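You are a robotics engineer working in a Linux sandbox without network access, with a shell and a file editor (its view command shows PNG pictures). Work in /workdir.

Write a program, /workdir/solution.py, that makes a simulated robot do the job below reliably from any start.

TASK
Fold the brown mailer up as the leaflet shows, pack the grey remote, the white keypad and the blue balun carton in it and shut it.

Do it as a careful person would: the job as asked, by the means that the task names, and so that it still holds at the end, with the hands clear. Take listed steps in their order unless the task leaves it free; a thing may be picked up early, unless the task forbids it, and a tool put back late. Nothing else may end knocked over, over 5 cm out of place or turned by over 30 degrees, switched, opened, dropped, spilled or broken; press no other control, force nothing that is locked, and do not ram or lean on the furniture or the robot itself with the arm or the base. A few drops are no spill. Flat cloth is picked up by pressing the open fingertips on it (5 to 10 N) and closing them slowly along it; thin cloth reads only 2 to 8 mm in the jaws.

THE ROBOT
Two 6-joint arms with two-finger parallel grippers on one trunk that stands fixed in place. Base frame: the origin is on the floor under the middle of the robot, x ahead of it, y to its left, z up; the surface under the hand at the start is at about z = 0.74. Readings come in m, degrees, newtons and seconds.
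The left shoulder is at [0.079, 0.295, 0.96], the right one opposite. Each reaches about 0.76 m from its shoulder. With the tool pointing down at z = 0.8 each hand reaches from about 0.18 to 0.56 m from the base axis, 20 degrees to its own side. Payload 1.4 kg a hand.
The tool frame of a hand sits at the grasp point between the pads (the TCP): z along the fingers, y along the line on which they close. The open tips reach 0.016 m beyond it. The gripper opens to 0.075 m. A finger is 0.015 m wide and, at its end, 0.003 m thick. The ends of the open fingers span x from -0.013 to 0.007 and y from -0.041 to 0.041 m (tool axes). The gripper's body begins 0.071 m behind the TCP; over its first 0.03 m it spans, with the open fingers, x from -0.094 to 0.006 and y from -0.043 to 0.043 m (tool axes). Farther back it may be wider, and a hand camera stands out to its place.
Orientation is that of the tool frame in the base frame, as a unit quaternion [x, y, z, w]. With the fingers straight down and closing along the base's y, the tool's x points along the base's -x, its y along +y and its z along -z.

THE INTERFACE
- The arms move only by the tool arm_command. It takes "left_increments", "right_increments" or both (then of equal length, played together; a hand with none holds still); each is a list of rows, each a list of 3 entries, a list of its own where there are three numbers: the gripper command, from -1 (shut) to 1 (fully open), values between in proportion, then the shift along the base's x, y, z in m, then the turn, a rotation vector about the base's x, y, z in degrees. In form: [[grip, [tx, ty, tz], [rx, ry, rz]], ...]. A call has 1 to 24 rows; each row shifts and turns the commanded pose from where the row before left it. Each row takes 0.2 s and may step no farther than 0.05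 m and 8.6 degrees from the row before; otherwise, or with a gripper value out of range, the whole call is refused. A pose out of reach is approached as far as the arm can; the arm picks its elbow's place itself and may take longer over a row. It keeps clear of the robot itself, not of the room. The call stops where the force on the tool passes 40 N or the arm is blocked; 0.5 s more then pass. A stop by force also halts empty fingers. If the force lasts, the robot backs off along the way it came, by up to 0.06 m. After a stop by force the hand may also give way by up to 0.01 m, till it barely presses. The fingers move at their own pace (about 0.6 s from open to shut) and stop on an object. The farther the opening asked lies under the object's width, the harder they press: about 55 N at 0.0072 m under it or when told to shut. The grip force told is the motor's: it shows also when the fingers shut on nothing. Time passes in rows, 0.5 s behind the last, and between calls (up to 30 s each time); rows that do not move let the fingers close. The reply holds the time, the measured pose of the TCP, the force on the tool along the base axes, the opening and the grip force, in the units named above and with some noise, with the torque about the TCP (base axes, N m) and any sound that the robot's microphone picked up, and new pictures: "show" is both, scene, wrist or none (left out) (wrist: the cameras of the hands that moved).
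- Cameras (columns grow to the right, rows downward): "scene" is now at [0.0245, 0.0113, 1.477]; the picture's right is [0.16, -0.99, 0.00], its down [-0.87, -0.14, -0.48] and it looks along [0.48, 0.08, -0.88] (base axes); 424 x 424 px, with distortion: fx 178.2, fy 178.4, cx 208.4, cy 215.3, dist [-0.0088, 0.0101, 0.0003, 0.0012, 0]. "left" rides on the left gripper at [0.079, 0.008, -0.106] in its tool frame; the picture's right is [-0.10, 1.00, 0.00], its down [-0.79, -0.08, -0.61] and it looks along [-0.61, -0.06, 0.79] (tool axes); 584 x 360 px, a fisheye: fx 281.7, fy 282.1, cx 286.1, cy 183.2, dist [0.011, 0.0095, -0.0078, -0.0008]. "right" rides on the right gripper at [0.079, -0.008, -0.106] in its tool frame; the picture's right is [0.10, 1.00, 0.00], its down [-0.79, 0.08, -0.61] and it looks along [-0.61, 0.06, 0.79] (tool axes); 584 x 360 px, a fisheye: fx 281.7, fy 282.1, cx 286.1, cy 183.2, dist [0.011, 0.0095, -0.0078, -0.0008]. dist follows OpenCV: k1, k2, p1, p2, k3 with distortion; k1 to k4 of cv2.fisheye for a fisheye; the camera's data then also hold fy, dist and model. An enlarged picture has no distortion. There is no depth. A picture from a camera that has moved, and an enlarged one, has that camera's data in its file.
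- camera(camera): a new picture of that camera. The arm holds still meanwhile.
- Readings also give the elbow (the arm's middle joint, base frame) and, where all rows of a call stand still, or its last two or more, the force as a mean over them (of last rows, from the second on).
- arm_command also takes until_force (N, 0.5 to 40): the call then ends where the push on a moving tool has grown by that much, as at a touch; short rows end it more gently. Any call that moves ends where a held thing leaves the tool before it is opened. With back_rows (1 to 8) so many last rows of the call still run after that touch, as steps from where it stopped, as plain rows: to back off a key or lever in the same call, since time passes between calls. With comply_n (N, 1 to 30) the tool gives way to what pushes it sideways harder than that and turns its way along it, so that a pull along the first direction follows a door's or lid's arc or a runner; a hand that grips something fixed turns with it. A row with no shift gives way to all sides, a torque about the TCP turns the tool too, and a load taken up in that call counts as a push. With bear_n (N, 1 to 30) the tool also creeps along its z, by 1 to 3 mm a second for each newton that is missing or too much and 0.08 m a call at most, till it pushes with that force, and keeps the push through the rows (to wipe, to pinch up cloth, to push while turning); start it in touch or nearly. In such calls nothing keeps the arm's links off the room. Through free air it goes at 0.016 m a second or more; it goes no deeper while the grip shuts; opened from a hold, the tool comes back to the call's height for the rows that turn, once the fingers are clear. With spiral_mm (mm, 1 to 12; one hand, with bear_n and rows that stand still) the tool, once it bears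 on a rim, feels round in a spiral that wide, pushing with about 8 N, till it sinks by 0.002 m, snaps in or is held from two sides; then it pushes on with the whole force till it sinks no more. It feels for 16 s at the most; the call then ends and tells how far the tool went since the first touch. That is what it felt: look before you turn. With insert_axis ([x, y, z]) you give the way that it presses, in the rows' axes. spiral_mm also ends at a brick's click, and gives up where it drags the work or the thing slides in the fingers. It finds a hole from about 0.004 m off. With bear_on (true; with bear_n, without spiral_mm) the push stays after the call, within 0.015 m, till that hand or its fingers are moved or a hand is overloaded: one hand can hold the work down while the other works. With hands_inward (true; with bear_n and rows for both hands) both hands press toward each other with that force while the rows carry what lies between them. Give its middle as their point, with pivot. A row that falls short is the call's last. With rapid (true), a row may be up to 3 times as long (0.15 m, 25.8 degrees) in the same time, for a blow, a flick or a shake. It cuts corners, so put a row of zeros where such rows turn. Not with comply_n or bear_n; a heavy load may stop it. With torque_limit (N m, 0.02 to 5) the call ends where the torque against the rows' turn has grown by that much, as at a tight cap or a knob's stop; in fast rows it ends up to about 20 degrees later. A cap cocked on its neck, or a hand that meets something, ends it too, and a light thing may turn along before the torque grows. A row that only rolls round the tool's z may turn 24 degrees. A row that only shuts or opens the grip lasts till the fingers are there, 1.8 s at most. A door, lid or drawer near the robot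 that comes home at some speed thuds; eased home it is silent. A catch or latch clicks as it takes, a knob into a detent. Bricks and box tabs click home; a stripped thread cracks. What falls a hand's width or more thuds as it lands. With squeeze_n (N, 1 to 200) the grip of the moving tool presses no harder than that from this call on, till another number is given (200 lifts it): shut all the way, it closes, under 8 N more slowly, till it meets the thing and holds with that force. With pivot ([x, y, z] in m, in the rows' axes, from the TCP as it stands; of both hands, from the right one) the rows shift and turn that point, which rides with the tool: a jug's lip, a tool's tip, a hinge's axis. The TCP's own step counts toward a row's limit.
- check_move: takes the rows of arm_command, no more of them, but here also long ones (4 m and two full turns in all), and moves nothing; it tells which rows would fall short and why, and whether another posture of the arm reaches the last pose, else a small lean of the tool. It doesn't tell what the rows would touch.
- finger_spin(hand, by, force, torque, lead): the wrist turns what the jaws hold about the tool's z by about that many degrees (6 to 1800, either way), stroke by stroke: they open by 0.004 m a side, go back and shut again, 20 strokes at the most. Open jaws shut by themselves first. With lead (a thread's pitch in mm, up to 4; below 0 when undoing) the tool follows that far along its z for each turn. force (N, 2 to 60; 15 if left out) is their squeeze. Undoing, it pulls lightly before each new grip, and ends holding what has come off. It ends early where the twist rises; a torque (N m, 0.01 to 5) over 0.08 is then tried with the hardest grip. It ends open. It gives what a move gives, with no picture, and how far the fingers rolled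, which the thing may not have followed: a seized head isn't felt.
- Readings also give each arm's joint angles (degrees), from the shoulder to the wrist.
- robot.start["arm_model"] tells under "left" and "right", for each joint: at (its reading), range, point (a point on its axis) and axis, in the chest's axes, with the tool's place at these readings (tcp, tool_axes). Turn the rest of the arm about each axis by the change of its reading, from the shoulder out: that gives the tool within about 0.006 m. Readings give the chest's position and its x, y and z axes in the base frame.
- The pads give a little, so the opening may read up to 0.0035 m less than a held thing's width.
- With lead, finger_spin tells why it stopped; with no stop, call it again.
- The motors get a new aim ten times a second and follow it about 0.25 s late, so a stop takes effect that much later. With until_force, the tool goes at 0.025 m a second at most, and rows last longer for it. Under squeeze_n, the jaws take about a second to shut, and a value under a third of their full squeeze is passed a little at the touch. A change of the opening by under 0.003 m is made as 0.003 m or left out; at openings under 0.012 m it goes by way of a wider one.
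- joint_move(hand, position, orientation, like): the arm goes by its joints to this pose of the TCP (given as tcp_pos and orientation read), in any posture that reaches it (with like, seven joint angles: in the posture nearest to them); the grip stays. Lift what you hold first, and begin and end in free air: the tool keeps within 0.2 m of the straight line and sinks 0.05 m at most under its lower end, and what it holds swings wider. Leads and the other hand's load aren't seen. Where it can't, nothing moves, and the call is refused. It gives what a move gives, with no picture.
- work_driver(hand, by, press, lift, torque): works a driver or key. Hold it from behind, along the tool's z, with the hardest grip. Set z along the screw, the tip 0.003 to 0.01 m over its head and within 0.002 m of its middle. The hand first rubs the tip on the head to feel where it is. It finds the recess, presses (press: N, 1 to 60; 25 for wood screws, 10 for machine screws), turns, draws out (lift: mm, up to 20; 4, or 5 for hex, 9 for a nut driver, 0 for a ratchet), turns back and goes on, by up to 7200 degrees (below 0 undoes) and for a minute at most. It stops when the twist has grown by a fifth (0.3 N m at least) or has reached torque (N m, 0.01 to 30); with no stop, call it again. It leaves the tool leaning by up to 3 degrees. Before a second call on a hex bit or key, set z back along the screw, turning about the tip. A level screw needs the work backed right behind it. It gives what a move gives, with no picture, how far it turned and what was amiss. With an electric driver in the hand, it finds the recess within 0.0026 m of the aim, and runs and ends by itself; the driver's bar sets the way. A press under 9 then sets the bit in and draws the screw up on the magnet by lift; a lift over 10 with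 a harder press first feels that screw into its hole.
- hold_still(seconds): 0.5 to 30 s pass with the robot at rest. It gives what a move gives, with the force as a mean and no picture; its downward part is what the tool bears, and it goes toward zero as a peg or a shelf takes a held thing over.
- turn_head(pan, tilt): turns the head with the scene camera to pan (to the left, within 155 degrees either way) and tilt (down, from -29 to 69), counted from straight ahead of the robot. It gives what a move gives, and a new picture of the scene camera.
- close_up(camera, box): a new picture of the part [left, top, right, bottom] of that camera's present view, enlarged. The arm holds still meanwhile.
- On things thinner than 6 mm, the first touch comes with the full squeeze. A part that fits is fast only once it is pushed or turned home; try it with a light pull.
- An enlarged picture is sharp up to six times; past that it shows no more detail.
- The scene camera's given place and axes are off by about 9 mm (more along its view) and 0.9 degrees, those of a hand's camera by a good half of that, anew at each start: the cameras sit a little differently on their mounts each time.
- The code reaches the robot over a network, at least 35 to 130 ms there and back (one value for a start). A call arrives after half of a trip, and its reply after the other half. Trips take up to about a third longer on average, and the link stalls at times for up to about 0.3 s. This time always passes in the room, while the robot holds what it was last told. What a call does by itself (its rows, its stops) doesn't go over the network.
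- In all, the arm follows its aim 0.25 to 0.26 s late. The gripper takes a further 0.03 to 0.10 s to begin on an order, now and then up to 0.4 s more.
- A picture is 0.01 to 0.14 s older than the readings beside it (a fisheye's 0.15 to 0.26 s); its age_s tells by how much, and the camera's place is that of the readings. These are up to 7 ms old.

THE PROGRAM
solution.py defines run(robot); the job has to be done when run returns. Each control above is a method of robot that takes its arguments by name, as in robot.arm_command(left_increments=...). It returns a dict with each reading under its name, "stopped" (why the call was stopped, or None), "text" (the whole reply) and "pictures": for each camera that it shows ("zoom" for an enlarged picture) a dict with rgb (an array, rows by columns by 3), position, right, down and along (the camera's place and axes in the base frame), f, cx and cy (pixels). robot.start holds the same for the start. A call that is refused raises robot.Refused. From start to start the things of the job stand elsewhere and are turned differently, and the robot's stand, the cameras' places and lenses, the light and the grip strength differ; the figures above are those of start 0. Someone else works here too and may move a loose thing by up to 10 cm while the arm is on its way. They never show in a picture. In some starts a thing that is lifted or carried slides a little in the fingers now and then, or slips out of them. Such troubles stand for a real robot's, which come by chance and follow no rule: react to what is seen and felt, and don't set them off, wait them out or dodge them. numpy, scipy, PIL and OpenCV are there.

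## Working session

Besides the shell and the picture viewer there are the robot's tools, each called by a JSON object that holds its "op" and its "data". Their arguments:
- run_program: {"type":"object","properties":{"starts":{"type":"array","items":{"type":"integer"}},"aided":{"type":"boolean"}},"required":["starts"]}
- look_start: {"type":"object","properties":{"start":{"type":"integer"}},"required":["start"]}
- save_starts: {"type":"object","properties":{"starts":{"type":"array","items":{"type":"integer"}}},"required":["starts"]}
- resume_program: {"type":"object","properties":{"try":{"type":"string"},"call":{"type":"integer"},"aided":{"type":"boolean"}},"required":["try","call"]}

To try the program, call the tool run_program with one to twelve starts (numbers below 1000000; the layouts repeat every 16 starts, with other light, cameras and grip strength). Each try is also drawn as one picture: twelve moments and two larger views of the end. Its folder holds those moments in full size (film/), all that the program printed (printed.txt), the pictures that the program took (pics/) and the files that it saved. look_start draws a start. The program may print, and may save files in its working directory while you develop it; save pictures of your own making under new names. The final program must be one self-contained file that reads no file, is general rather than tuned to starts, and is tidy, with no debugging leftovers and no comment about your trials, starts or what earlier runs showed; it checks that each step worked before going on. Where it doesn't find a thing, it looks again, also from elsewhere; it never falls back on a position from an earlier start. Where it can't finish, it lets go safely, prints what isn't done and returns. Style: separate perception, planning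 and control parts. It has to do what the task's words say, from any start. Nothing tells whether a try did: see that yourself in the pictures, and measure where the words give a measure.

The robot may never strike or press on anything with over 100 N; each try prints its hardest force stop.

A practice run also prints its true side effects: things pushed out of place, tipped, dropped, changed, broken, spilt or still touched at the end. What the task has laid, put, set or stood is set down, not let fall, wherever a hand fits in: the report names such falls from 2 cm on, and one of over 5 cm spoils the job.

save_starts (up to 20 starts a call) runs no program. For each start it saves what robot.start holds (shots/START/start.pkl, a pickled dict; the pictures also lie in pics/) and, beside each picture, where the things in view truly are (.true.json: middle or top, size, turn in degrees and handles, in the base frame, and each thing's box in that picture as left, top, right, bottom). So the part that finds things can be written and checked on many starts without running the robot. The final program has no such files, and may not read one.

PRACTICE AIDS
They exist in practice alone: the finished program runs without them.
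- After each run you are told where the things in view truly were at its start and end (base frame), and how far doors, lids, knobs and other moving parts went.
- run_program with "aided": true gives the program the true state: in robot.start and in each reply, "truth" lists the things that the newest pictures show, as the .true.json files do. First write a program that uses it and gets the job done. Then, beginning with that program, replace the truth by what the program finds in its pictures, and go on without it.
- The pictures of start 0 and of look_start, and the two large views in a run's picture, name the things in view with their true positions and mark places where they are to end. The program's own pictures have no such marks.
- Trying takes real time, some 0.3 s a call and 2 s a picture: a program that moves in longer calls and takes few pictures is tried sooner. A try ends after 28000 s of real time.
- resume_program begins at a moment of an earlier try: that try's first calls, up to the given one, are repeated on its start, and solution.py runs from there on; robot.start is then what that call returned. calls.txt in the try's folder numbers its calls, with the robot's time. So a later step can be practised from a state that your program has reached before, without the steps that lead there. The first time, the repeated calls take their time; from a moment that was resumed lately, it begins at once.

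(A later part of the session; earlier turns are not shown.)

```bash
cd /workdir && cat src/g_job.py src/d2_table_moves.py
```

```text
# ---------------------------------------------------------------------------
# The job
# ---------------------------------------------------------------------------

class Unfinished(Exception):
    """A step failed again and again."""


PITCHES = (0, -15, 15, -30, 30)
HEAD_TURNS = ((0, 60), (12, 55), (-12, 55), (0, 64))


class Job:
    def __init__(self, robot):
        self.arms = Arms(robot)
        self.eyes = Eyes(robot, self.arms)
        self.hands = Hands(self.arms, self.eyes)
        self.calibrated, self.reserved, self.gain = False, None, 1.7
        self.latched, self.packed, self.inside = set(), [], None

    def steps(self):
        return [('find the mailer and the items', self.get_bearings),
                ('make room for the mailer', self.make_room),
                ('fold the front wall', self.fold_front),
                ('fold the back wall', self.fold_back),
                ('fold the ears', self.fold_ears),
                ('fold and lock the side walls', self.lock_sides),
                ('pack the items', self.pack),
                ("fold the lid's tuck and wings", self.fold_lid_flaps),
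                ('shut the mailer', self.shut)]

    def insist(self, what, done, act, look, tries=4):
        """Acts and looks until something is done. After a setback the hands let go and the eyes start afresh."""
        for attempt in range(tries):
            if done():
                return
            try:
                act(attempt)
                look()
            except Setback as setback:
                print(f'Setback, {what}: {setback}')
                self.hands.withdraw()
                try:
                    look()
                except Setback as setback:
                    print(f'Setback, {what}: {setback}')
        if not done():
            raise Unfinished(what)

    def insist_on_fold(self, name, least, act, loose, tries=4):
        what = f'the {name} folded' if isinstance(name, str) else f'the {HAND_NAME[name[1]]} {name[0]} folded'
        self.insist(what, lambda: self.eyes.folds[name] >= least, act,
                    lambda: self.eyes.look({name: least + 10}, {}, loose={name: (-10, 110), **loose}), tries)

    def search_missing(self):
        for item in ITEMS:
            if item not in self.eyes.items and item not in self.packed:
                self.hands.search(item)

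    def survey(self):
        self.hands.stand_aside()
        self.eyes.find_blank()
        self.eyes.survey()
        self.reserved = work_area(self.eyes.plan, self.eyes.place)
        if self.calibrated:
            self.search_missing()

    def get_bearings(self):
        eyes, hands = self.eyes, self.hands

        def calibrate(attempt):
            eyes.turn_head(*HEAD_TURNS[attempt])
            self.survey()
            self.arms.errors = eyes.calibrate(hands.look_round())
            for side in SIDES:
                self.arms.take_stock(side)
            self.calibrated = True

        self.insist('the arms calibrated', lambda: self.calibrated, calibrate, lambda: None)
        eyes.items.clear()
        self.insist('the items found', lambda: len(eyes.items) == len(ITEMS), lambda _: self.survey(), lambda: None)

    def allowed_cells(self, item, reserved):
        plan, taken = self.eyes.plan, np.zeros(self.eyes.free.shape, np.uint8)
        for other, place in self.eyes.items.items():
            if other != item:
                taken[plan.cells(place(footprint(other)))] = 1
        room = cv2.erode(self.eyes.free.astype(np.uint8), plan.disc(12)) > cv2.dilate(taken, plan.disc(28))
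        return room & ~reserved

    def nearer_first(self, item):
        return sorted(SIDES, key=lambda s: norm(self.eyes.items[item].p - shoulder(s)))

    def packing_side(self, item):
        sides = self.nearer_first(item) if item in self.eyes.items else []
        return next((s for s in sides if best_grip(self.hands.room(s), self.eyes.items[item])), None)

    def is_stowed(self, item):
        if self.packing_side(item) is None:
            return False
        return not self.reserved[self.eyes.plan.cells(self.eyes.items[item](footprint(item, -6)))].any()

    def stow(self, item):
        """Brings an item a step nearer to a place out of the mailer's way where a hand can take it from straight above."""
        eyes, hands = self.eyes, self.hands
        if item not in eyes.items:
            raise Setback(f'the {item} is not to be seen')
        place, rooms = eyes.items[item], {s: hands.room(s) for s in SIDES}
        grips = {s: best_grip(rooms[s], place, PITCHES) for s in self.nearer_first(item)}
        takers = [s for s in grips if grips[s]]
        if not takers:
            side, top = next(iter(grips)), place.p + ITEM_HEIGHT * UP
            pull = unit((vec(400, -250 * side, 0) - top) * (1, 1, 0))
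            return hands.slide({side: pressing_path(side, [top + t * pull for t in (-8, 30, 70)])[0]})
        options = [(s, s, self.reserved, place.p[:2]) for s in takers]
        options += [(s, -s, np.zeros_like(self.reserved), vec(400, 0)) for s in takers]
        for side, retaker, reserved, near in options:
            goal = stowing_place([rooms[side], rooms[retaker]], grips[side], item, eyes.plan, self.allowed_cells(item, reserved), near)
            if goal:
                hands.take(side, item, PITCHES)
                held = hands.load[3]
                hands.put_down(goal if np.trace(held.R.T @ grips[side].R) > 1 else goal @ Pose(turn_z(180)))
                return hands.stand_aside()
        raise Setback(f'there is no place for the {item}')

    def make_room(self):
        eyes, hands = self.eyes, self.hands

        def drag(_):
            shift, swing = drag_stroke(eyes.place)
            before = eyes.place
            hands.slide(drag_paths(before, shift, swing, self.gain))
            eyes.find_blank()
            asked = np.r_[shift, 1.5 * swing]
            went = np.r_[eyes.place(BLANK_MIDDLE) - before(BLANK_MIDDLE), 1.5 * wrap(eyes.place.yaw - before.yaw)]
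            if norm(asked) > 25:
                self.gain = np.clip(self.gain / np.clip(went @ asked / (asked @ asked), 0.75, 1.5), 1.0, 2.2)

        for item in sorted(ITEMS, key=lambda item: norm(eyes.items[item].p - WALLS_PLACE.p), reverse=True):
            self.insist(f'the {item} out of the way', lambda: self.is_stowed(item), lambda _: self.stow(item), self.survey, tries=8)
        self.insist('the blank in the middle', lambda: blank_is_placed(eyes.place), drag, lambda: None, tries=22)

    def fold_front(self):
        eyes, hands = self.eyes, self.hands

        def act(attempt):
            start = eyes.folds['front']
            if start > 25:
                hands.press(-1, 'floor, clear of the front')
                hands.reach_round_front(start)
            else:
                hands.press(-1, 'back panel')
                if eyes.folds['back'] < 8:
                    eyes.look()
                    if not any(hands.peel(tilt, force) for tilt, force in ((4, 13), (7, 13), (2, 15))):
                        raise Setback('the front edge slipped off the finger')
                hands.reach_under_front()
                hands.press(-1, 'floor, clear of the front')
                eyes.look({'back': 14, 'front': 5}, loose={'back': (0, 30)})
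            hands.fold_front(start)
            hands.rest(1)

        self.insist_on_fold('front', 60, act, {'back': (0, 30)}, tries=5)
        hands.rest(-1)

    def fold_back(self):
        eyes, hands = self.eyes, self.hands

        def square_up():
            if not back_in_reach(eyes.place):
                self.hold_wall(-1, BACK_PLACE)
                hands.rest(-1)
                eyes.look(loose={'front': (50, 100)})

        def lift(_):
            square_up()
            hands.press(1, 'floor, clear of the lid')
            eyes.look()
            hands.raise_back()
            hands.rest(-1)

        def bend(_):
            square_up()
            hands.press(1, 'side flap')
            eyes.look()
            hands.fold_back()
            hands.rest(-1)

        self.insist_on_fold('back', 38, lift, {})
        self.insist_on_fold('back', 74, bend, {'front': (40, 100)})
        hands.rest(1)

    def hold_wall(self, side, place=None):
        """Has a hand pinch the front wall, and the mailer stand at place."""
        eyes, hands = self.eyes, self.hands
        if hands.holds[side] != 'front wall':
            if hands.holds[-side]:
                hands.rest(-side)
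                eyes.look(loose={'front': (50, 100)})
            hands.release(side)
            hands.pinch_wall(side)
            eyes.folds['front'] = 89.0
            if place:
                hands.shift_mailer(side, place)
            eyes.look()

    def fold_ears(self):
        for side in SIDES:
            for wall in ('back', 'front'):
                def act(_):
                    self.hold_wall(-side, SIDES_PLACE)
                    self.hands.fold_ear(side, wall)
                    self.hands.rest(side)

                self.insist_on_fold((wall + ' ear', side), 72, act, {'back': (55, 100)})

    def lock_sides(self):
        eyes, hands = self.eyes, self.hands
        for side in (-1, 1):
            outer, top, inner = ((name, side) for name in ('outer', 'top', 'inner'))
            locked = {outer: 90.0, top: 88.0, inner: 92.0, 'front': 89.0, 'back': 89.0, ('front ear', side): 90.0, ('back ear', side): 90.0}

            def lift(_):
                self.hold_wall(-side, SIDES_PLACE)
                hands.raise_side(side)
                hands.rest(side)

            def roll(_):
                self.hold_wall(-side, SIDES_PLACE)
                if eyes.folds['back'] < 85:
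                    hands.straighten_back(side)
                if hands.roll_side(side):
                    self.latched.add(side)
                hands.rest(side)

            def look():
                eyes.look(locked, {outer: 52.0, top: 37.0, inner: 70.0}, {outer: 50.0, top: 10.0, inner: 10.0}, loose={outer: (30, 95)})
                if eyes.folds[outer] < 78:
                    self.latched.discard(side)

            self.insist_on_fold(outer, 30, lift, {})
            self.insist(f'the {HAND_NAME[side]} wall locked', lambda: side in self.latched, roll, look)
            eyes.settle_folds(locked)

    def pack(self):
        eyes, hands = self.eyes, self.hands

        def place_mailer(_):
            side = next((s for s in SIDES if hands.holds[s]), -1)
            self.hold_wall(side)
            hands.shift_mailer(side, goal)
            hands.rest(side)

        def look(item=None):
            hands.stand_aside()
            inside = eyes.look_inside()
            if item and inside[item] > self.inside[item] + 900:
                self.packed.append(item)
            self.inside = inside
            eyes.find_items([other for other in ITEMS if other not in self.packed])
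            self.search_missing()

        def put_in(item):
            side = self.packing_side(item)
            if side is None:
                return self.stow(item)
            hands.take(side, item)
            hands.put_in(len(self.packed))
            hands.rest(side)

        goal = packing_place(eyes.plan.xy[eyes.free[:, eyes.plan.cells(vec(0, 0))[1]].argmax(), 0, 0])
        self.insist('the mailer in place for packing', lambda: not any(hands.holds.values()) and norm(eyes.place.p - goal.p) < 12, place_mailer, look)
        for item in ITEMS:
            self.insist(f'the {item} packed', lambda: item in self.packed, lambda _: put_in(item), lambda: look(item), tries=7)

    def fold_lid_flaps(self):
        eyes, hands = self.eyes, self.hands

        def fold_tuck(_):
            hands.pinch_lid(-1)
            eyes.look()
            hands.fold_tuck(1)
            hands.rest(1)
            hands.rest(-1)

        self.insist_on_fold('tuck', 60, fold_tuck, {'lid': (-15, 30)})
        for side in (-1, 1):
            def fold_wing(_):
                self.hold_wall(-side)
                hands.fold_wing(side)
                hands.rest(side)

            self.insist_on_fold(('wing', side), 80, fold_wing, {'lid': (-15, 30)})
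        hands.rest(-1)

    def shut(self):
        eyes, hands = self.eyes, self.hands

        def break_lid(_):
            eyes.look()
            hands.break_lid(1)
            hands.rest(1)

        def act(_):
            hands.shut(1)
            hands.rest(-1)
            hands.rest(1)

        self.insist_on_fold('lid', 20, break_lid, {})
        self.insist('shut', lambda: eyes.folds['lid'] > 85, act, eyes.look_at_lid)


def run(robot):
    job = Job(robot)
    steps = job.steps()
    try:
        while steps:
            steps[0][1]()
            steps.pop(0)
        print('The mailer is folded, packed and shut.')
    except (Unfinished, Setback, robot.Refused) as trouble:
        job.hands.withdraw()
        print(f'Stopped at: {trouble}. Not done: ' + '; '.join(name for name, _ in steps) + '.')


# ---------------------------------------------------------------------------
# Planning: moving the blank and the items about the table
# ---------------------------------------------------------------------------

WALLS_PLACE = flat_pose(446, 15, -62)
BACK_PLACE = flat_pose(434, 10, -61)
SIDES_PLACE = flat_pose(400, -10, -90)
TURNING_POINT = vec(390, 30, TABLE_Z)
BLANK_MIDDLE = vec(0, 20, 0)
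FINGERTIP = vec(0, 0, TIP)


def packing_place(front_edge):
    return flat_pose(np.clip(front_edge + 80, 385, 410), -10, -90)


def blank_is_placed(place):
    return norm(WALLS_PLACE.p - place.p) < 14 and abs(wrap(WALLS_PLACE.yaw - place.yaw)) < 5


def drag_stroke(place):
    """Shift and turn for the blank's next stroke. Wide turns are made in the middle of the table, where there is room."""
    swing, middle = wrap(WALLS_PLACE.yaw - place.yaw), place(BLANK_MIDDLE)
    shift = (TURNING_POINT if abs(swing) > 35 else WALLS_PLACE(BLANK_MIDDLE)) - middle
    if abs(swing) > 35 and norm(shift) > 70:
        swing = 0.0
    share = 1 / max(1, np.hypot(norm(shift) / 85, swing / 33))
    return share * shift * (1, 1, 0), share * swing


def dragged(place, shift, swing):
    middle = place(BLANK_MIDDLE)
    return Pose(turn_z(swing), middle + shift) @ place.shifted(-middle)


def on_card(points):
    """Whether all these points of the mailer's frame lie well on the flat blank."""
    round_them = (points[:, None, :2] + 14 * np.array([(1, 0), (-1, 0), (0, 1), (0, -1)])).reshape(-1, 2)
    return np.any([(round_them @ bounds[:, :2].T + bounds[:, 2]).max(1) < 3 for bounds in PANEL_BOUNDS], 0).all()


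def pressing_path(side, points):
    """Poses that take the shut fingertips through points, as upright as the arm allows, and how much room that leaves."""
    heading = atan2(*(points[-1] - shoulder(side))[1::-1])
    options = []
    for tilt in (0, 12, 24, 36, 48, -12):
        R = pointing(heading, tilt, 0.6 * heading * -1) if tilt else DOWN
        poses = [Pose(R, point - R @ FINGERTIP) for point in points]
        room = min(min(2 * joint_margin(side, pose), body_clearance(arm_balls(side, pose))) for pose in poses)
        options.append((poses, min(room, 25) - 0.2 * abs(tilt)))
    return max(options, key=lambda option: option[1])


def drag_paths(place, shift, swing, gain):
    """Each hand's path for a stroke. The fingers bend and slip, so they go farther than the blank by gain and a bit."""
    gain += 8 / (norm(shift) + 1.5 * abs(swing))
    options, times = [], 0.5 + gain * np.linspace(-0.5, 0.5, 4)
    for offset in (0, -35, 35, -70, 70):
        paths, room = {}, []
        for side in SIDES:
            arm = vec(offset, -85 * side, CARD)
            points = [place(BLANK_MIDDLE) + t * shift + turn_z(swing * (t - 0.5)) @ arm for t in times]
            ends = [place.inverse()(points[0]), dragged(place, shift, swing).inverse()(points[-1])]
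            paths[side], own = pressing_path(side, points)
            room.append(own - 50 * (not on_card(np.array(ends))))
        options.append((paths, min(room) - 0.05 * abs(offset)))
    return max(options, key=lambda option: option[1])[0]


def work_area(plan, place):
    """The cells of the table's plan that the mailer and the hands need, from the blank's present place on."""
    def patch(at, left, right, near, far):
        return at([(left, near, 0), (right, near, 0), (right, far, 0), (left, far, 0)])

    outlines = blank_outlines(place) + blank_outlines(WALLS_PLACE)
    while not blank_is_placed(place):
        place = dragged(place, *(part / 2 for part in drag_stroke(place)))
        outlines += blank_outlines(place)
    outlines += [patch(WALLS_PLACE, 45, 85, -150, -120), patch(WALLS_PLACE, -190, -140, 160, 190),
                 patch(SIDES_PLACE, -275, 275, -50, 50), patch(SIDES_PLACE, -150, 150, -100, 100)]
    area = np.zeros(plan.light.shape, np.uint8)
    for outline in outlines:
        cv2.fillConvexPoly(area, np.round((outline[:, :2] - plan.low) / plan.cell).astype(np.int32)[:, ::-1].copy(), 1)
    return cv2.dilate(area, plan.disc(26)) > 0


def footprint(item, margin=0.0):
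    """Points of an item's outline and inside, in its own frame."""
    length, width = np.array(ITEMS[item]) / 2 + margin
    return np.array([(x, y, 0) for x in np.linspace(-length, length, 9) for y in np.linspace(-width, width, 5)])


def grips(pitches):
    """Tool poses in an item's frame that take it across its width, with the fingertips just over what it lies on."""
    for pitch in pitches:
        for flip in (0, 180):
            R = turn_z(flip) @ turn((0, pitch, 0)) @ DOWN
            yield Pose(R, 9.5 * UP - R @ (0, 0, TIP - 5)), pitch


def grip_room(room, tool):
    """How easily an arm comes down to a pose at an item; under 0 it cannot."""
    return min(room.clearance(tool.shifted(45 * UP)) - 4, 4 * joint_margin(room.side, tool), 2 * body_clearance(arm_balls(room.side, tool, OPEN)),
               4 * joint_margin(room.side, tool.shifted(90 * UP)), 20)


def best_grip(room, place, pitches=(0,)):
    """The best grip on an item at place, or None."""
    score, grip = max(((grip_room(room, place @ grip) - 0.25 * abs(pitch), grip) for grip, pitch in grips(pitches)), key=lambda pair: pair[0])
    return grip if score > 4 else None


def level_path(side, start, goal):
    """Poses that carry a level item from start to goal, turning it the way and at the time that suit the arm best."""
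    swing, times = Pose(goal.R @ start.R.T).yaw, np.linspace(0, 1, 9)[1:-1]
    paths = [[Pose(turn_z(angle * t ** lag) @ start.R, start.p + t * (goal.p - start.p)) for t in times] + [goal]
             for angle in (swing, swing - 360 * np.sign(swing)) for lag in (1, 3, 0.4)]
    return max(paths, key=lambda path: min(12, *(joint_margin(side, pose) for pose in path)))


def stowing_place(rooms, grip, item, plan, allowed, near):
    """A place for an item within the allowed cells where the first arm can put it down and the last can take it again."""
    space = cv2.distanceTransform(allowed.astype(np.uint8), cv2.DIST_L2, 5) * plan.cell
    middles, options = plan.xy[::3, ::3][allowed[::3, ::3]], []
    for yaw in range(0, 360, 15):
        points = middles[:, None] + (footprint(item) @ turn_z(yaw).T)[:, :2]
        clear = space[plan.cells(points)].min(1)
        scores = 6 * np.minimum(clear, 16) - np.linalg.norm(middles - near, axis=1)
        options += [(score, *middle, yaw) for score, middle in zip(scores[clear > 4], middles[clear > 4])]
    for _, x, y, yaw in sorted(options, reverse=True)[:1500]:
        place = flat_pose(x, y, yaw)
        if joint_margin(rooms[0].side, place @ grip) > 6 and grip_room(rooms[0], place @ grip) > 14 and best_grip(rooms[-1], place):
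            return place
    return None
```

```bash
cd /workdir && cat src/e_control.py src/d1_routes.py
```

```text
# ---------------------------------------------------------------------------
# Control
# ---------------------------------------------------------------------------

ROW_TIME, ROWS_PER_CALL, ROW_TURN = 0.2, 24, 7.2
FAST, SLOW, CREEP = 200.0, 60.0, 25.0
FRICTION_LAG = vec(0.05, 0.22, 0.15, 0.57, 0.45, 0.47)
ARM_SAG = 2.0 * UP


class Arms:
    """Drives both arms to true poses: it allows for their calibration, their sag and their joints' friction."""

    def __init__(self, robot):
        self.robot = robot
        self.reading = robot.start
        self.errors = {s: ArmErrors(s) for s in SIDES}
        self.lead = {s: np.zeros(6) for s in SIDES}
        self.opening = {s: self.gap(s) if self.gap(s) > 4 else 0.0 for s in SIDES}
        self.aim, self.sent, self.clicks = {}, {}, 0
        for side in SIDES:
            self.take_stock(side)

    def read_tool(self, side):
        name = HAND_NAME[side]
        return Pose(Rotation.from_quat(self.reading[name + '_orientation']).as_matrix(),
                    1000 * np.array(self.reading[name + '_tcp_pos']))

    def tool(self, side):
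        return self.errors[side].true(self.read_tool(side))

    def gap(self, side):
        return 1000 * self.reading[HAND_NAME[side] + '_finger_gap']

    def force(self, side):
        return np.array(self.reading[HAND_NAME[side] + '_ft_force'])

    def wait(self, seconds):
        self._note(self.robot.hold_still(seconds=seconds))

    def _note(self, reading):
        self.reading = reading
        self.clicks += 'click' in reading.get('heard', '')

    def _command(self, side, read):
        return bent(side, read, lambda q: self.lead[side]).shifted(ARM_SAG)

    def take_stock(self, side):
        """Works out from a resting, free hand what it was last told."""
        self.aim[side], self.sent[side] = self.tool(side), self._command(side, self.read_tool(side))

    def _steps(self, side, path, speed):
        """Pose and opening for each row of a path of poses; a plain number in it sets the opening from there on."""
        steps, at, opening = [], self.aim[side], self.opening[side]
        for item in path:
            if isinstance(item, Pose):
                steps, at = steps + [(pose, opening) for pose in between(side, at, item, speed * ROW_TIME, ROW_TURN)], item
            else:
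                opening = float(item)
        return steps if isinstance(path[-1], Pose) else steps + [(at, opening)]

    def _row(self, side, pose, opening):
        shift = swing = np.zeros(3)
        if pose is not self.aim[side]:
            before, after = self.errors[side].read(self.aim[side]), self.errors[side].read(pose)
            travel = joints_for(side, after) - joints_for(side, before)
            self.lead[side] = np.clip(self.lead[side] + 3 * travel, -FRICTION_LAG, FRICTION_LAG)
            last, command = self.sent[side], self._command(side, after)
            shift, swing = command.p - last.p, turn_vector(command.R @ last.R.T)
            shift, swing = shift / max(1, norm(shift) / 49.5), swing / max(1, norm(swing) / 8.5)
            self.aim[side], self.sent[side] = pose, Pose(turn(swing) @ last.R, last.p + shift)
        self.opening[side] = opening
        return [min(1.0, 2 * opening / OPEN - 1), (shift / 1000).tolist(), swing.tolist()]

    def move_both(self, paths, speed=FAST, holding=False, **options):
        """Plays a path for each hand. False where a touch that was asked for ended it; any other stop is a setback.
        Card that slides off a finger is no reason to stop, unless the hand is holding something."""
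        steps = {s: self._steps(s, path, speed) for s, path in paths.items()}
        length, done = max(len(own) for own in steps.values()), 0
        steps = {s: own + own[-1:] * (length - len(own)) for s, own in steps.items()}
        while done < length:
            rows = {HAND_NAME[s] + '_increments': [self._row(s, *step) for step in own[done:done + ROWS_PER_CALL]]
                    for s, own in steps.items()}
            self._note(self.robot.arm_command(show='none', **rows, **options))
            stop = self.reading['stopped']
            for side in steps:
                if stop or any(key.startswith(HAND_NAME[side] + ' hand out of reach') for key in self.reading):
                    self.aim[side], self.sent[side] = self.tool(side), self.read_tool(side)
            if not stop:
                done += ROWS_PER_CALL
                continue
            slip = re.search(r'row (\d+).*left the tool', stop)
            if 'until_force' in options and not slip:
                return False
            if holding or not slip:
                raise Setback(stop)
            done += max(1, min(int(slip.group(1)), length - done - 1))
        return True

    def move(self, side, *path, speed=FAST, **options):
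        return self.move_both({side: path}, speed, **options)

    def follow(self, side, *path, speed=SLOW, **options):
        return self.move_both({side: path}, speed, **options)

    def shift(self, side, offset, **options):
        return self.follow(side, self.aim[side].shifted(offset), **options)

    def settle(self, side, tolerance=1.5, tries=2):
        """Corrects a free hand until it rests where it aims."""
        goal = self.aim[side]
        for _ in range(tries):
            self.wait(0.5)
            if norm(goal.p - self.tool(side).p) < tolerance:
                return
            self.take_stock(side)
            self.follow(side, goal)

    def touch(self, side, height, force=9, **options):
        """Lowers the hand onto what is expected so far below it. Gives the height that was left, or None where it met nothing.
        The joints' friction can pass for a touch, so an early one counts only when it comes again."""
        level, goal = self.aim[side].p[2] - height, self.aim[side].shifted(-(height + 16) * UP)
        for _ in range(5):
            before = self.tool(side).p[2]
            if self.follow(side, goal, speed=CREEP, until_force=force, **options):
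                return None
            if self.tool(side).p[2] < level + 5 or self.tool(side).p[2] > before - 1.5:
                break
        return self.tool(side).p[2] - level


# ---------------------------------------------------------------------------
# Planning: ways through free air
# ---------------------------------------------------------------------------

DOWN = pointing(0, 0)
SAFE = 25.0


def rest_pose(side):
    return Pose(DOWN, (300, -330 * side, 930))


def aside_pose(side):
    return Pose(DOWN, (240, -480 * side, 960))


def lookouts(side):
    """Poses from which a hand's camera sees its half of the table, and round the mailer."""
    return [rest_pose(side), Pose(pointing(30 * side, 10), (440, -320 * side, 930))]


def mailer_points(place, folds):
    """Points all over the mailer."""
    points = []
    for frame, bounds, (_, _, _, outline) in zip(panel_frames(place, folds).values(), PANEL_BOUNDS, PANELS.values()):
        grid = np.stack(np.meshgrid(*(np.linspace(a, b, 2 + int((b - a) / 12)) for a, b in zip(outline.min(0), outline.max(0)))), -1).reshape(-1, 2)
        grid = np.vstack([grid[(grid @ bounds[:, :2].T + bounds[:, 2]).max(1) < 0.1], outline])
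        points.append(frame(np.column_stack([grid, np.full(len(grid), CARD / 2)])))
    return np.vstack(points)


def fence_points(plan, free):
    """Whatever stands behind the free part of the table may be tall: points of a fence along there."""
    columns = [j for j in range(0, free.shape[1], 4) if free[:, j].sum() * plan.cell > 200]
    feet = [plan.xy[np.flatnonzero(free[:, j])[-1], j] for j in columns]
    return np.array([(max(x, 620), y, z) for x, y in feet for z in np.arange(TABLE_Z, TABLE_Z + 300, 20)])


class Room:
    """What one arm has to keep clear of: the table, points of things on it, the other arm and the robot itself."""

    def __init__(self, side, gap, points, other_arm):
        self.side, self.gap, self.things, self.other_arm = side, gap, cKDTree(points), other_arm

    def clearance(self, tool):
        balls = arm_balls(self.side, tool, self.gap)
        middles, radii = balls[:, :3], balls[:, 3]
        apart = np.linalg.norm(middles[:, None] - self.other_arm[:, :3], axis=2) - self.other_arm[:, 3]
        nearest = np.min([self.things.query(middles)[0], middles[:, 2] - TABLE_Z, apart.min(1) - 10], axis=0)
        return min((nearest - radii).min(), body_clearance(balls), 6 * joint_margin(self.side, tool))

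    def route(self, start, goal):
        """Poses that lead from start to goal by the shortest way that is about as clear as its ends allow."""
        rest, outward = rest_pose(self.side), vec(-0.4, -self.side, 0.3)
        stops = [start, goal, rest]
        for end in (start, goal):
            stops += [end.shifted(70 * UP), end.shifted(-70 * end.R[:, 2]), end.shifted(90 * outward),
                      Pose(end.R, rest.p), Pose(end.R, vec(340, end.p[1], 900))]
        room = [min(SAFE, self.clearance(pose)) for pose in stops]
        ends = {0: room[0], 1: room[1]}

        def cost(i, j):
            a, b = stops[i], stops[j]
            length = norm(b.p - a.p) + 2 * norm(turn_vector(b.R @ a.R.T)) + 40
            if checked.get((i, j)) is None:
                return length
            return length + checked[i, j]

        def crowding(i, j):
            poses = between(self.side, stops[i], stops[j], 20, 10)
            total = 0.0
            for pose in poses:
                allowed = min([SAFE] + [c + 0.2 * norm(pose.p - stops[k].p) for k, c in ends.items()])
                total += 5 * max(0.0, allowed - self.clearance(pose)) ** 2
            return total

        checked = {}
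        while True:
            costs = np.array([[cost(i, j) if i != j else 0 for j in range(len(stops))] for i in range(len(stops))])
            came_from, way = dijkstra(costs, indices=0, return_predecessors=True)[1], [1]
            while way[0] != 0:
                way.insert(0, came_from[way[0]])
            fresh = [leg for leg in zip(way, way[1:]) if leg not in checked]
            if not fresh:
                return [stops[i] for i in way[1:]]
            checked.update({leg: crowding(*leg) for leg in fresh})


def viewpoints(room, mount, target, count):
    """Tool poses, as different in their joints as can be, from which a hand's camera looks at a target."""
    poses = []
    for azimuth in range(0, 360, 30):
        for tilt in (8, 22, 36, 50):
            for roll in range(0, 360, 30):
                R = pointing(azimuth, tilt, roll)
                sight = R @ mount.R[:, 2]
                tool = Pose(R, target - 330 * sight - R @ mount.p)
                if sight[2] < -0.7 and tool.p[2] > 830 and tool.p[0] < 520 and joint_margin(room.side, tool) > 12:
                    poses += [tool] if room.clearance(tool) > 35 else []
    joints = np.array([joints_for(room.side, pose) for pose in poses]) * (2, 2, 2, 1.5, 1.5, 1)
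    chosen = [np.linalg.norm(joints - joints.mean(0), axis=1).argmin()]
    while len(chosen) < count:
        chosen.append(np.linalg.norm(joints[:, None] - joints[chosen], axis=2).min(1).argmax())
    return [poses[i] for i in sorted(chosen, key=lambda i: joints[i, 5])]
```

```bash
cd /workdir && cat src/f_hands.py
```

```text
class Hands:
    """The single moves of the job. Each goes by what the eyes last saw."""

    def __init__(self, arms, eyes):
        self.arms, self.eyes = arms, eyes
        self.holds = dict.fromkeys(SIDES)
        self.load = None

    def poses(self, side):
        return Poses(side, self.eyes.place, self.eyes.folds)

    def room(self, side, gap=OPEN):
        other = arm_balls(-side, self.arms.tool(-side), self.arms.gap(-side))
        return Room(side, gap, self.eyes.obstacles(), other)

    def go(self, side, opening, pose, settle=True):
        """Takes a free hand round whatever is in its way to a pose."""
        self.arms.move(side, opening, *self.room(side, opening).route(self.arms.aim[side], pose))
        if settle:
            self.arms.settle(side)

    def rest(self, side):
        if norm(self.arms.aim[side].p - rest_pose(side).p) > 30:
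            self.release(side)
            self.go(side, self.arms.opening[side], rest_pose(side), settle=False)

    def stand_aside(self):
        self.arms.move_both({s: [aside_pose(s)] for s in SIDES})

    def release(self, side):
        """Ends a hold on the mailer."""
        hold, self.holds[side] = self.holds[side], None
        if hold == 'lid':
            self.arms.follow(side, 40)
            self.arms.shift(side, -105 * self.arms.aim[side].R[:, 2], speed=100)
        elif hold == 'front wall':
            self.arms.follow(side, 36)
            self.arms.shift(side, 75 * UP, speed=100)
        elif hold:
            self.arms.shift(side, (HOLDS[hold][1] + 5) * UP, speed=FAST)
            self.arms.take_stock(side)

    def withdraw(self):
        """After a setback: puts down what is held and takes both hands off the work."""
        def free(side):
            if self.load and self.load[0] == side:
                self.put_down(self.load[2])
            elif not self.holds[side] and self.room(side, self.arms.gap(side)).clearance(self.arms.tool(side)) < 20:
                self.arms.shift(side, -50 * self.arms.aim[side].R[:, 2] + 15 * UP)
            self.rest(side)

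        for side in sorted(SIDES, key=lambda s: bool(self.holds[s])):
            for _ in range(3):
                try:
                    free(side)
                    break
                except Setback:
                    self.load = None

    # The flat blank

    def look_round(self):
        """Both hands look at the blank from several sides. Gives the sightings."""
        sightings = []
        for side in SIDES:
            for pose in viewpoints(self.room(side), self.eyes.mounts[side], self.eyes.place((0, 50, 0)), 6):
                self.go(side, OPEN, pose, settle=False)
                view = self.eyes.hand_view(side)
                sightings.append((side, self.arms.read_tool(side), view))
            self.go(side, OPEN, aside_pose(side), settle=False)
        return sightings

    def slide(self, paths):
        """Presses shut fingers lightly on something flat and draws it along."""
        arms = self.arms
        for side, path in paths.items():
            self.go(side, 0, path[0].shifted(45 * UP))
            arms.move(side, path[0].shifted(18 * UP))
        for side in paths:
            if arms.touch(side, 18) is None:
                raise Setback('the fingers met nothing to press on')
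        paths = {s: [pose.shifted(arms.tool(s).p - path[0].p) for pose in path] for s, path in paths.items()}
        arms.move_both({s: [arms.aim[s]] * 2 for s in paths}, bear_n=4)
        arms.move_both({s: path[1:] for s, path in paths.items()}, 80, bear_n=4)
        lag = {s: (path[-1].p - arms.tool(s).p) * (1, 1, 0) for s, path in paths.items()}
        arms.move_both({s: [arms.aim[s].shifted(lag[s])] for s in paths}, 80, bear_n=4)
        eased = {s: arms.aim[s].shifted(5 * UP + (arms.tool(s).p - arms.aim[s].p) * (0.7, 0.7, 0)) for s in paths}
        arms.move_both({s: [eased[s], eased[s].shifted(55 * UP), rest_pose(s)] for s in paths})
        for side in paths:
            arms.take_stock(side)

    # The items

    def search(self, item):
        """Looks for an item with the hands' cameras."""
        for side in SIDES:
            found = False
            for pose in lookouts(side):
                if not found and self.room(side).clearance(pose) > SAFE:
                    self.go(side, OPEN, pose, settle=False)
                    found = self.eyes.item_in_sight(side, item)
            self.rest(side)
            if found:
                return

    def _come_over(self, side, item, pitches):
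        """Brings the open hand over an item. Gives the item's place and the grip for it."""
        place = self.eyes.items.get(item)
        grip = place and best_grip(self.room(side), place, pitches)
        if grip is None:
            raise Setback(f'the {item} is not where the hand can take it')
        self.go(side, OPEN, (place @ grip).shifted(85 * UP), settle=False)
        return place, grip

    def _come_round(self, side, item, pitches):
        """Lowers the open fingers on either side of an item, and looks on the way in case it is moved meanwhile."""
        arms, eyes = self.arms, self.eyes
        for chances_left in (3, 2, 1, 0):
            place, _ = self._come_over(side, item, pitches)
            if not eyes.item_below(side, item):
                self.rest(side)
                eyes.find_items([item])
            if chances_left and item in eyes.items and norm(eyes.items[item].p - place.p) > 25:
                continue
            place, grip = self._come_over(side, item, pitches)
            arms.move(side, (place @ grip).shifted(22 * UP))
            arms.settle(side)
            arms.touch(side, 22)
            height = arms.tool(side).p[2] - (place @ grip).p[2]
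            arms.follow(side, (place @ grip).shifted((height + 3.5) * UP))
            moved = chances_left and eyes.item_below(side, item) and norm(eyes.items[item].p - place.p) > 14
            if height < 6 and not moved:
                return place, grip
            arms.shift(side, 50 * UP, speed=FAST)
        raise Setback(f'a finger came down on something beside the {item}')

    def take(self, side, item, pitches=(0,)):
        """Grips an item across its width and lifts it a little."""
        arms = self.arms
        place, grip = self._come_round(side, item, pitches)
        arms.follow(side, 0, squeeze_n=25)
        if not -6 < arms.gap(side) - ITEMS[item][1] < 3:
            arms.follow(side, OPEN, squeeze_n=200)
            raise Setback(f'the jaws did not shut across the {item}')
        del self.eyes.items[item]
        self.load = (side, item, place, grip)
        self.carry((place @ grip).shifted(32 * UP), speed=100)

    def carry(self, *path, speed=150, **options):
        side, item = self.load[:2]
        try:
            ended = self.arms.move(side, *path, speed=speed, holding=True, **options)
            if self.arms.gap(side) < ITEMS[item][1] - 8:
                raise Setback(f'the {item} has slipped out of the fingers')
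            return ended
        except Setback:
            if self.arms.gap(side) < ITEMS[item][1] - 8:
                self.load = None
                self.arms.follow(side, 30, squeeze_n=200)
            raise

    def put_down(self, place):
        side, item, _, grip = self.load
        self.carry(*level_path(side, self.arms.aim[side], (place @ grip).shifted(32 * UP)))
        self.carry((place @ grip).shifted(10 * UP), speed=SLOW)
        self.arms.touch(side, 10, 7, holding=True)
        self.load = None
        self.arms.follow(side, min(OPEN, ITEMS[item][1] + 18), squeeze_n=200)
        self.arms.shift(side, 60 * UP, speed=FAST)
        self.eyes.items[item] = place

    def put_in(self, level):
        """Lays the held item on the pile in the mailer."""
        side, item = self.load[:2]
        arms, poses = self.arms, self.poses(side)
        beside, height = poses.packing(62, 300, -20), 27 + level * ITEM_HEIGHT
        self.carry(Pose(arms.aim[side].R, beside.p), beside, poses.packing(112, 195, -15), poses.packing(112, 0, -15))
        arms.settle(side)
        self.carry(poses.packing(100), speed=SLOW)
        self.carry(poses.packing(height), speed=CREEP, until_force=10)
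        way_out = [poses.packing(80), poses.packing(108, 0, -15), poses.packing(112, 195, -15), poses.packing(112, 300, -30)]
        if arms.tool(side).p[2] - poses.packing(height).p[2] > 8:
            self.carry(*way_out[1:])
            raise Setback(f'something is in the way of the {item}')
        self.load = None
        arms.follow(side, arms.gap(side) + 8, squeeze_n=200)
        arms.move(side, *way_out, speed=150)

    # Holding the mailer

    def press(self, side, hold):
        """Presses the card to the table with the shut fingers and leaves them pressing."""
        if self.holds[side] == hold:
            return
        self.release(side)
        arms, poses = self.arms, self.poses(side)
        spot, over, R, force = HOLDS[hold]
        self.go(side, 0, poses.at(vec(*spot, over), R), settle=False)
        arms.move(side, poses.at(vec(*spot, 25), R))
        arms.settle(side, 3, tries=1)
        self.holds[side] = hold
        if arms.touch(side, 25) is None:
            raise Setback('the fingers met nothing to press on')
        touched = poses.where(arms.tool(side))
        arms.follow(side, *(poses.at(touched, R, force=-share * force * UP) for share in (0.5, 1)), speed=30)
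        arms.follow(side, arms.aim[side], arms.aim[side], bear_n=(3 - force) * R[2, 2], bear_on=True)

    def _pinch(self, side, hold):
        self.holds[side] = hold
        self.arms.follow(side, 0)
        if not 0.7 < self.arms.gap(side) < 4.5:
            raise Setback(f'the jaws did not shut on the {hold} alone')

    def pinch_wall(self, side):
        poses, angle = self.poses(side), self.eyes.folds['front']
        self.go(side, 36, poses.front_wall(angle, 70))
        self.arms.follow(side, poses.front_wall(angle))
        self._pinch(side, 'front wall')
        self.arms.follow(side, poses.front_wall())

    def shift_mailer(self, side, place):
        """Slides the mailer by its pinched front wall."""
        goal = Poses(side, place, self.eyes.folds)
        self.arms.follow(side, goal.front_wall(rise=3), goal.front_wall(), speed=70)
        self.eyes.place = place

    def pinch_lid(self, side):
        poses = self.poses(side)
        self.go(side, *poses.lid_edge(70, 36, 20, 40, 73, out=105))
        self.arms.follow(side, poses.lid_edge(70, 36, 20, 40, 73)[1])
        self._pinch(side, 'lid')

    # Folding. Card springs back, so each crease is bent well past its angle and kept there for a while.

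    def peel(self, tilt, force):
        """With the back panel held, pushes a finger against the front edge and lifts it by friction alone.
        That leaves a slight fold in the back crease, so that fingers fit under either end."""
        arms, poses = self.arms, self.poses(1)
        self.go(1, OPEN, poses.peel(vec(45, -134, 50), tilt))
        arms.move(1, poses.peel(vec(45, -134, 14), tilt))
        arms.touch(1, 14)
        down = poses.where(arms.tool(1), OPEN / 2)
        arms.follow(1, poses.peel(down, tilt, -4 * UP), poses.peel(down + (0, 18, 0), tilt, (0, 3, -4)), speed=CREEP)
        edge = np.minimum(poses.where(arms.tool(1), OPEN / 2), (np.inf, np.inf, down[2]))
        path, crease = [poses.peel(edge, tilt, (0, force, -4))] * 2, edge + (0, 179.5, 0)
        for angle in (2, 5, 10, 16, 24, 32, 44):
            outward = spoke(90 - angle)
            path.append(poses.peel(crease + 179.5 * outward, tilt, UP - force * outward))
        arms.follow(1, *path)
        lifted = (poses.where(arms.tool(1), OPEN / 2) - crease) @ outward > 169.5
        if lifted:
            arms.wait(4)
        arms.shift(1, poses.place.R @ (0, -50, 20), speed=FAST)
        return lifted

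    def reach_under_front(self):
        """Slips a finger under the front, and with it makes sure of the slight fold in the back crease."""
        poses = self.poses(1)
        gap, under = poses.front(0, 32, rise=14, x=62)
        before = under.shifted(poses.place.R @ (9.8, -36.7, 0))
        self.go(1, gap, before.shifted(50 * UP))
        self.arms.move(1, before)
        self.arms.follow(1, under, *(poses.under_floor(angle, 2) for angle in (15, 30, 45)))
        self.arms.wait(7)
        self.arms.follow(1, *(poses.under_floor(angle) for angle in (30, 15)), under)
        self.arms.touch(1, 14)

    def reach_round_front(self, angle):
        poses = self.poses(1)
        self.go(1, *poses.front(angle, 90, rise=20))
        self.arms.follow(1, poses.front(angle, 85)[1], poses.front(angle)[1])

    def fold_front(self, start):
        poses, path = self.poses(1), []
        for angle, radius in ((10, 33), (25, 38), (45, 44), (70, 47), (90, 47), (110, 47), (130, 47), (145, 47)):
            path += poses.front(angle, radius, 5) if angle > start else ()
        self.arms.follow(1, *path, speed=45)
        self.arms.wait(10)
        way_out = [poses.front(angle) for angle in (120, 95, 70)] + [poses.front(67, 85), poses.front(67, 85, rise=50)]
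        self.arms.follow(1, *(pose for _, pose in way_out), speed=100)

    def raise_back(self):
        poses, start = self.poses(-1), max(16, self.eyes.folds['back'])
        self.go(-1, 60, poses.under_lid(start, x=165, lower=18).shifted(60 * UP))
        self.arms.follow(-1, poses.under_lid(start, x=165, lower=18), speed=100)
        self.arms.follow(-1, poses.under_lid(start, x=110, lower=18), poses.under_lid(start, 1))
        self.arms.follow(-1, *(poses.under_lid(angle, 2.5) for angle in (30, 45, 60, 75, 92) if angle > start), speed=70)
        self.arms.wait(8)
        self.arms.follow(-1, *(poses.under_lid(angle) for angle in (75, 60, 45)), poses.under_lid(45, x=180), speed=100)

    def fold_back(self):
        poses, start = self.poses(-1), self.eyes.folds['back'] - 3
        self.go(-1, 0, poses.behind_lid(start, x=190, off=10))
        self.arms.follow(-1, poses.behind_lid(start, off=10), speed=100)
        self.arms.follow(-1, *(poses.behind_lid(angle, 2.5) for angle in (60, 75, 90, 105, 120, 135, 147, 156) if angle > start), speed=70)
        self.arms.wait(10)
        self.arms.follow(-1, *(poses.behind_lid(angle) for angle in (125, 105, 85, 75)), poses.behind_lid(75, x=190), speed=100)

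    def straighten_back(self, side):
        poses, start = self.poses(side), min(70, self.eyes.folds['back'])
        self.go(side, 0, poses.behind_wing(start, x=200, off=20))
        self.arms.follow(side, poses.behind_wing(start, off=20), speed=100)
        self.arms.follow(side, poses.behind_wing(80, 1), poses.behind_wing(97, 1))
        self.arms.wait(5)
        self.arms.follow(side, poses.behind_wing(72, off=15), poses.behind_wing(72, x=200, off=15), speed=100)

    def fold_ear(self, side, wall):
        arms, poses = self.arms, self.poses(side)
        if wall == 'back':
            self.go(side, 0, poses.ear(wall, -15, radius=85))
        else:
            self.go(side, 0, poses.ear(wall, -10, off=12).shifted(70 * UP))
        arms.follow(side, poses.ear(wall, -10, off=12), speed=120)
        arms.follow(side, *(poses.ear(wall, angle, 2.5) for angle in (*range(15, 121, 15), 133, 148)), speed=70)
        arms.wait(10)
        clear = poses.ear(wall, 60, radius=80)
        arms.follow(side, *(poses.ear(wall, angle) for angle in (120, 95, 75, 60)), clear, clear.shifted(60 * UP), speed=100)

    def raise_side(self, side):
        """The holding hand tips the mailer, so that a finger fits under the side flap and can lift it."""
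        arms, poses, held = self.arms, self.poses(side), self.arms.aim[-side]
        self.go(side, 0, poses.flap(270, 70), settle=False)
        arms.follow(-side, self.poses(-side).tipped(7) @ poses.place.inverse() @ held)
        arms.move(side, poses.flap(262, 16))
        arms.settle(side)
        arms.follow(side, poses.flap(255, 12), poses.flap(190, 12))
        arms.move_both({-side: [held], side: [poses.flap(160, 11)]}, SLOW)
        arms.follow(side, *(poses.outer_wall(angle) for angle in (15, 30, 45, 60, 77, 92)))
        arms.wait(5)
        arms.follow(side, poses.outer_wall(70, 0), poses.outer_wall(50, 0), poses.flap(200, 45, 45), poses.flap(270, 35, 45), speed=100)

    def roll_side(self, side):
        """Rolls the side flap over the ears and pushes its tabs into the floor. True where they were heard to click."""
        arms, poses, clicks = self.arms, self.poses(side), self.arms.clicks
        self.go(side, *poses.roll(235, 80, 45, 69, 20))
        for step in ROLL_PATH:
            arms.follow(side, *poses.roll(*step, force=(-2, 0, 0) if step[0] < 60 else None), speed=50)
        for push in (18, 24, 28):
            arms.follow(side, 0)
            arms.wait(1)
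            arms.follow(side, *poses.roll(90, 22, 0, 16, 44, (5, 0, 0)))
            for z, down in ((16, 0), (13, 5), (13, 12), (13, push)):
                arms.follow(side, poses.roll(90, z, 0, 16, 46, (5, 0, -down))[1], speed=15)
            arms.wait(2)
            if arms.clicks > clicks:
                break
            arms.follow(side, *poses.roll(89, 21, 0, 12, 40))
        arms.follow(side, *poses.roll(85, 30, 0, 24, 46))
        arms.shift(side, -75 * arms.aim[side].R[:, 2])
        return arms.clicks > clicks

    def fold_tuck(self, side):
        """The stiff crease bends the wrist aside, so the finger's lag sets how hard it leans into the next step."""
        arms, poses, held = self.arms, self.poses(side), self.arms.aim[-side]
        self.go(side, *poses.lid_edge(25, 157, -27, 56, 60, out=90))
        arms.follow(side, poses.lid_edge(25, 157, -27, 56, 50)[1], poses.lid_edge(25, 157, -8, 56, 50)[1])
        angle, force = -5.0, 8.0
        for _ in range(16):
            goal = min(angle + 18, 122)
            gap, pose = poses.tuck(goal, force)
            brace = leaning(-side, held, -poses.lid.R[:, 2] * force * max(cos(goal), 0), held.inverse()(pose(FINGERTIP)))
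            arms.move_both({side: [gap, pose], -side: [brace]}, SLOW)
            _, along, inward = poses.where(arms.tool(side), gap / 2, poses.lid)
            angle = atan2(inward, along - 123.4 - LID_LENGTH)
            force = np.clip(force + 0.2 * (goal - angle), 3, 16)
            if angle > 117:
                break
        arms.wait(5)
        way_out = [poses.lid_edge(25, 112, 48, 56, 50), poses.lid_edge(25, 140, 48, 56, 50), poses.lid_edge(25, 140, 48, 56, 60, out=90)]
        arms.move_both({side: [pose for _, pose in way_out], -side: [held]}, SLOW)

    def fold_wing(self, side):
        arms, poses, held = self.arms, self.poses(side), self.arms.aim[-side]
        self.go(side, 0, poses.wing(-15, radius=90))
        arms.follow(side, poses.wing(-10, off=12), speed=120)
        arms.follow(side, *(poses.wing(angle, 3.5) for angle in range(15, 121, 15)), speed=80)
        arms.move_both({side: [poses.wing(angle, force) for angle, force in ((135, 4), (150, 5), (165, 6), (175, 6))],
                        -side: [leaning(-side, held, -3 * poses.place.R[:, 1])]}, SLOW)
        arms.wait(4)
        arms.move_both({side: [poses.wing(angle) for angle in (150, 120, 95, 75, 60)] + [poses.wing(60, radius=85)], -side: [held]}, 100)

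    def break_lid(self, side):
        arms, poses = self.arms, self.poses(side)
        self.go(side, *poses.lid_corner(0, gap=38, rise=50, behind=-40, to_front=15))
        arms.follow(side, poses.lid_corner(0, gap=38, rise=35, behind=12, to_front=0)[1])
        arms.settle(side)
        arms.follow(side, poses.lid_corner(0, gap=38, rise=2, behind=12)[1], *poses.lid_corner(0, behind=1))
        arms.follow(side, *(poses.lid_corner(*step)[1] for step in ((3, 8, 2), (8, 12, 2), (16, 12), (24, 11), (32, 9), (40, 8), (50, 7))), speed=40)
        arms.wait(6)
        arms.follow(side, *poses.lid_corner(35, gap=30), *poses.lid_corner(20, gap=40, rise=5), poses.lid_corner(20, gap=40, rise=35)[1])

    def shut(self, side):
        arms, lid, tuck = self.arms, self.poses(side), self.poses(-side)
        start, bent_to = self.eyes.folds['lid'], self.eyes.folds['tuck']
        self.go(side, 0, lid.on_lid(start, along=130, off=25))
        arms.follow(side, lid.on_lid(start, off=12))
        arms.follow(side, lid.on_lid(start + 5, 2, 3), lid.on_lid(45, 5, 4), speed=40)
        self.go(-side, 0, tuck.on_tuck(45, bent_to, off=40))
        for a, b, force in ((45, bent_to, 2), (45, bent_to / 2 + 59, 4), (45, 118, 7), (52, 118, 7), (58, 118, 7), (64, 118, 7)):
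            arms.move_both({side: [lid.on_lid(a, 8, 2)], -side: [tuck.on_tuck(a, b, force)]}, 40)
        arms.follow(-side, tuck.on_tuck(64, 95), tuck.on_tuck(64, 95, off=40).shifted(20 * UP))
        arms.follow(side, *(lid.on_lid(*step) for step in ((72, 11), (80, 12), (86, 13), (90, 15), (90, 24))), speed=30)
        arms.wait(10)
        arms.shift(side, 70 * UP)
```

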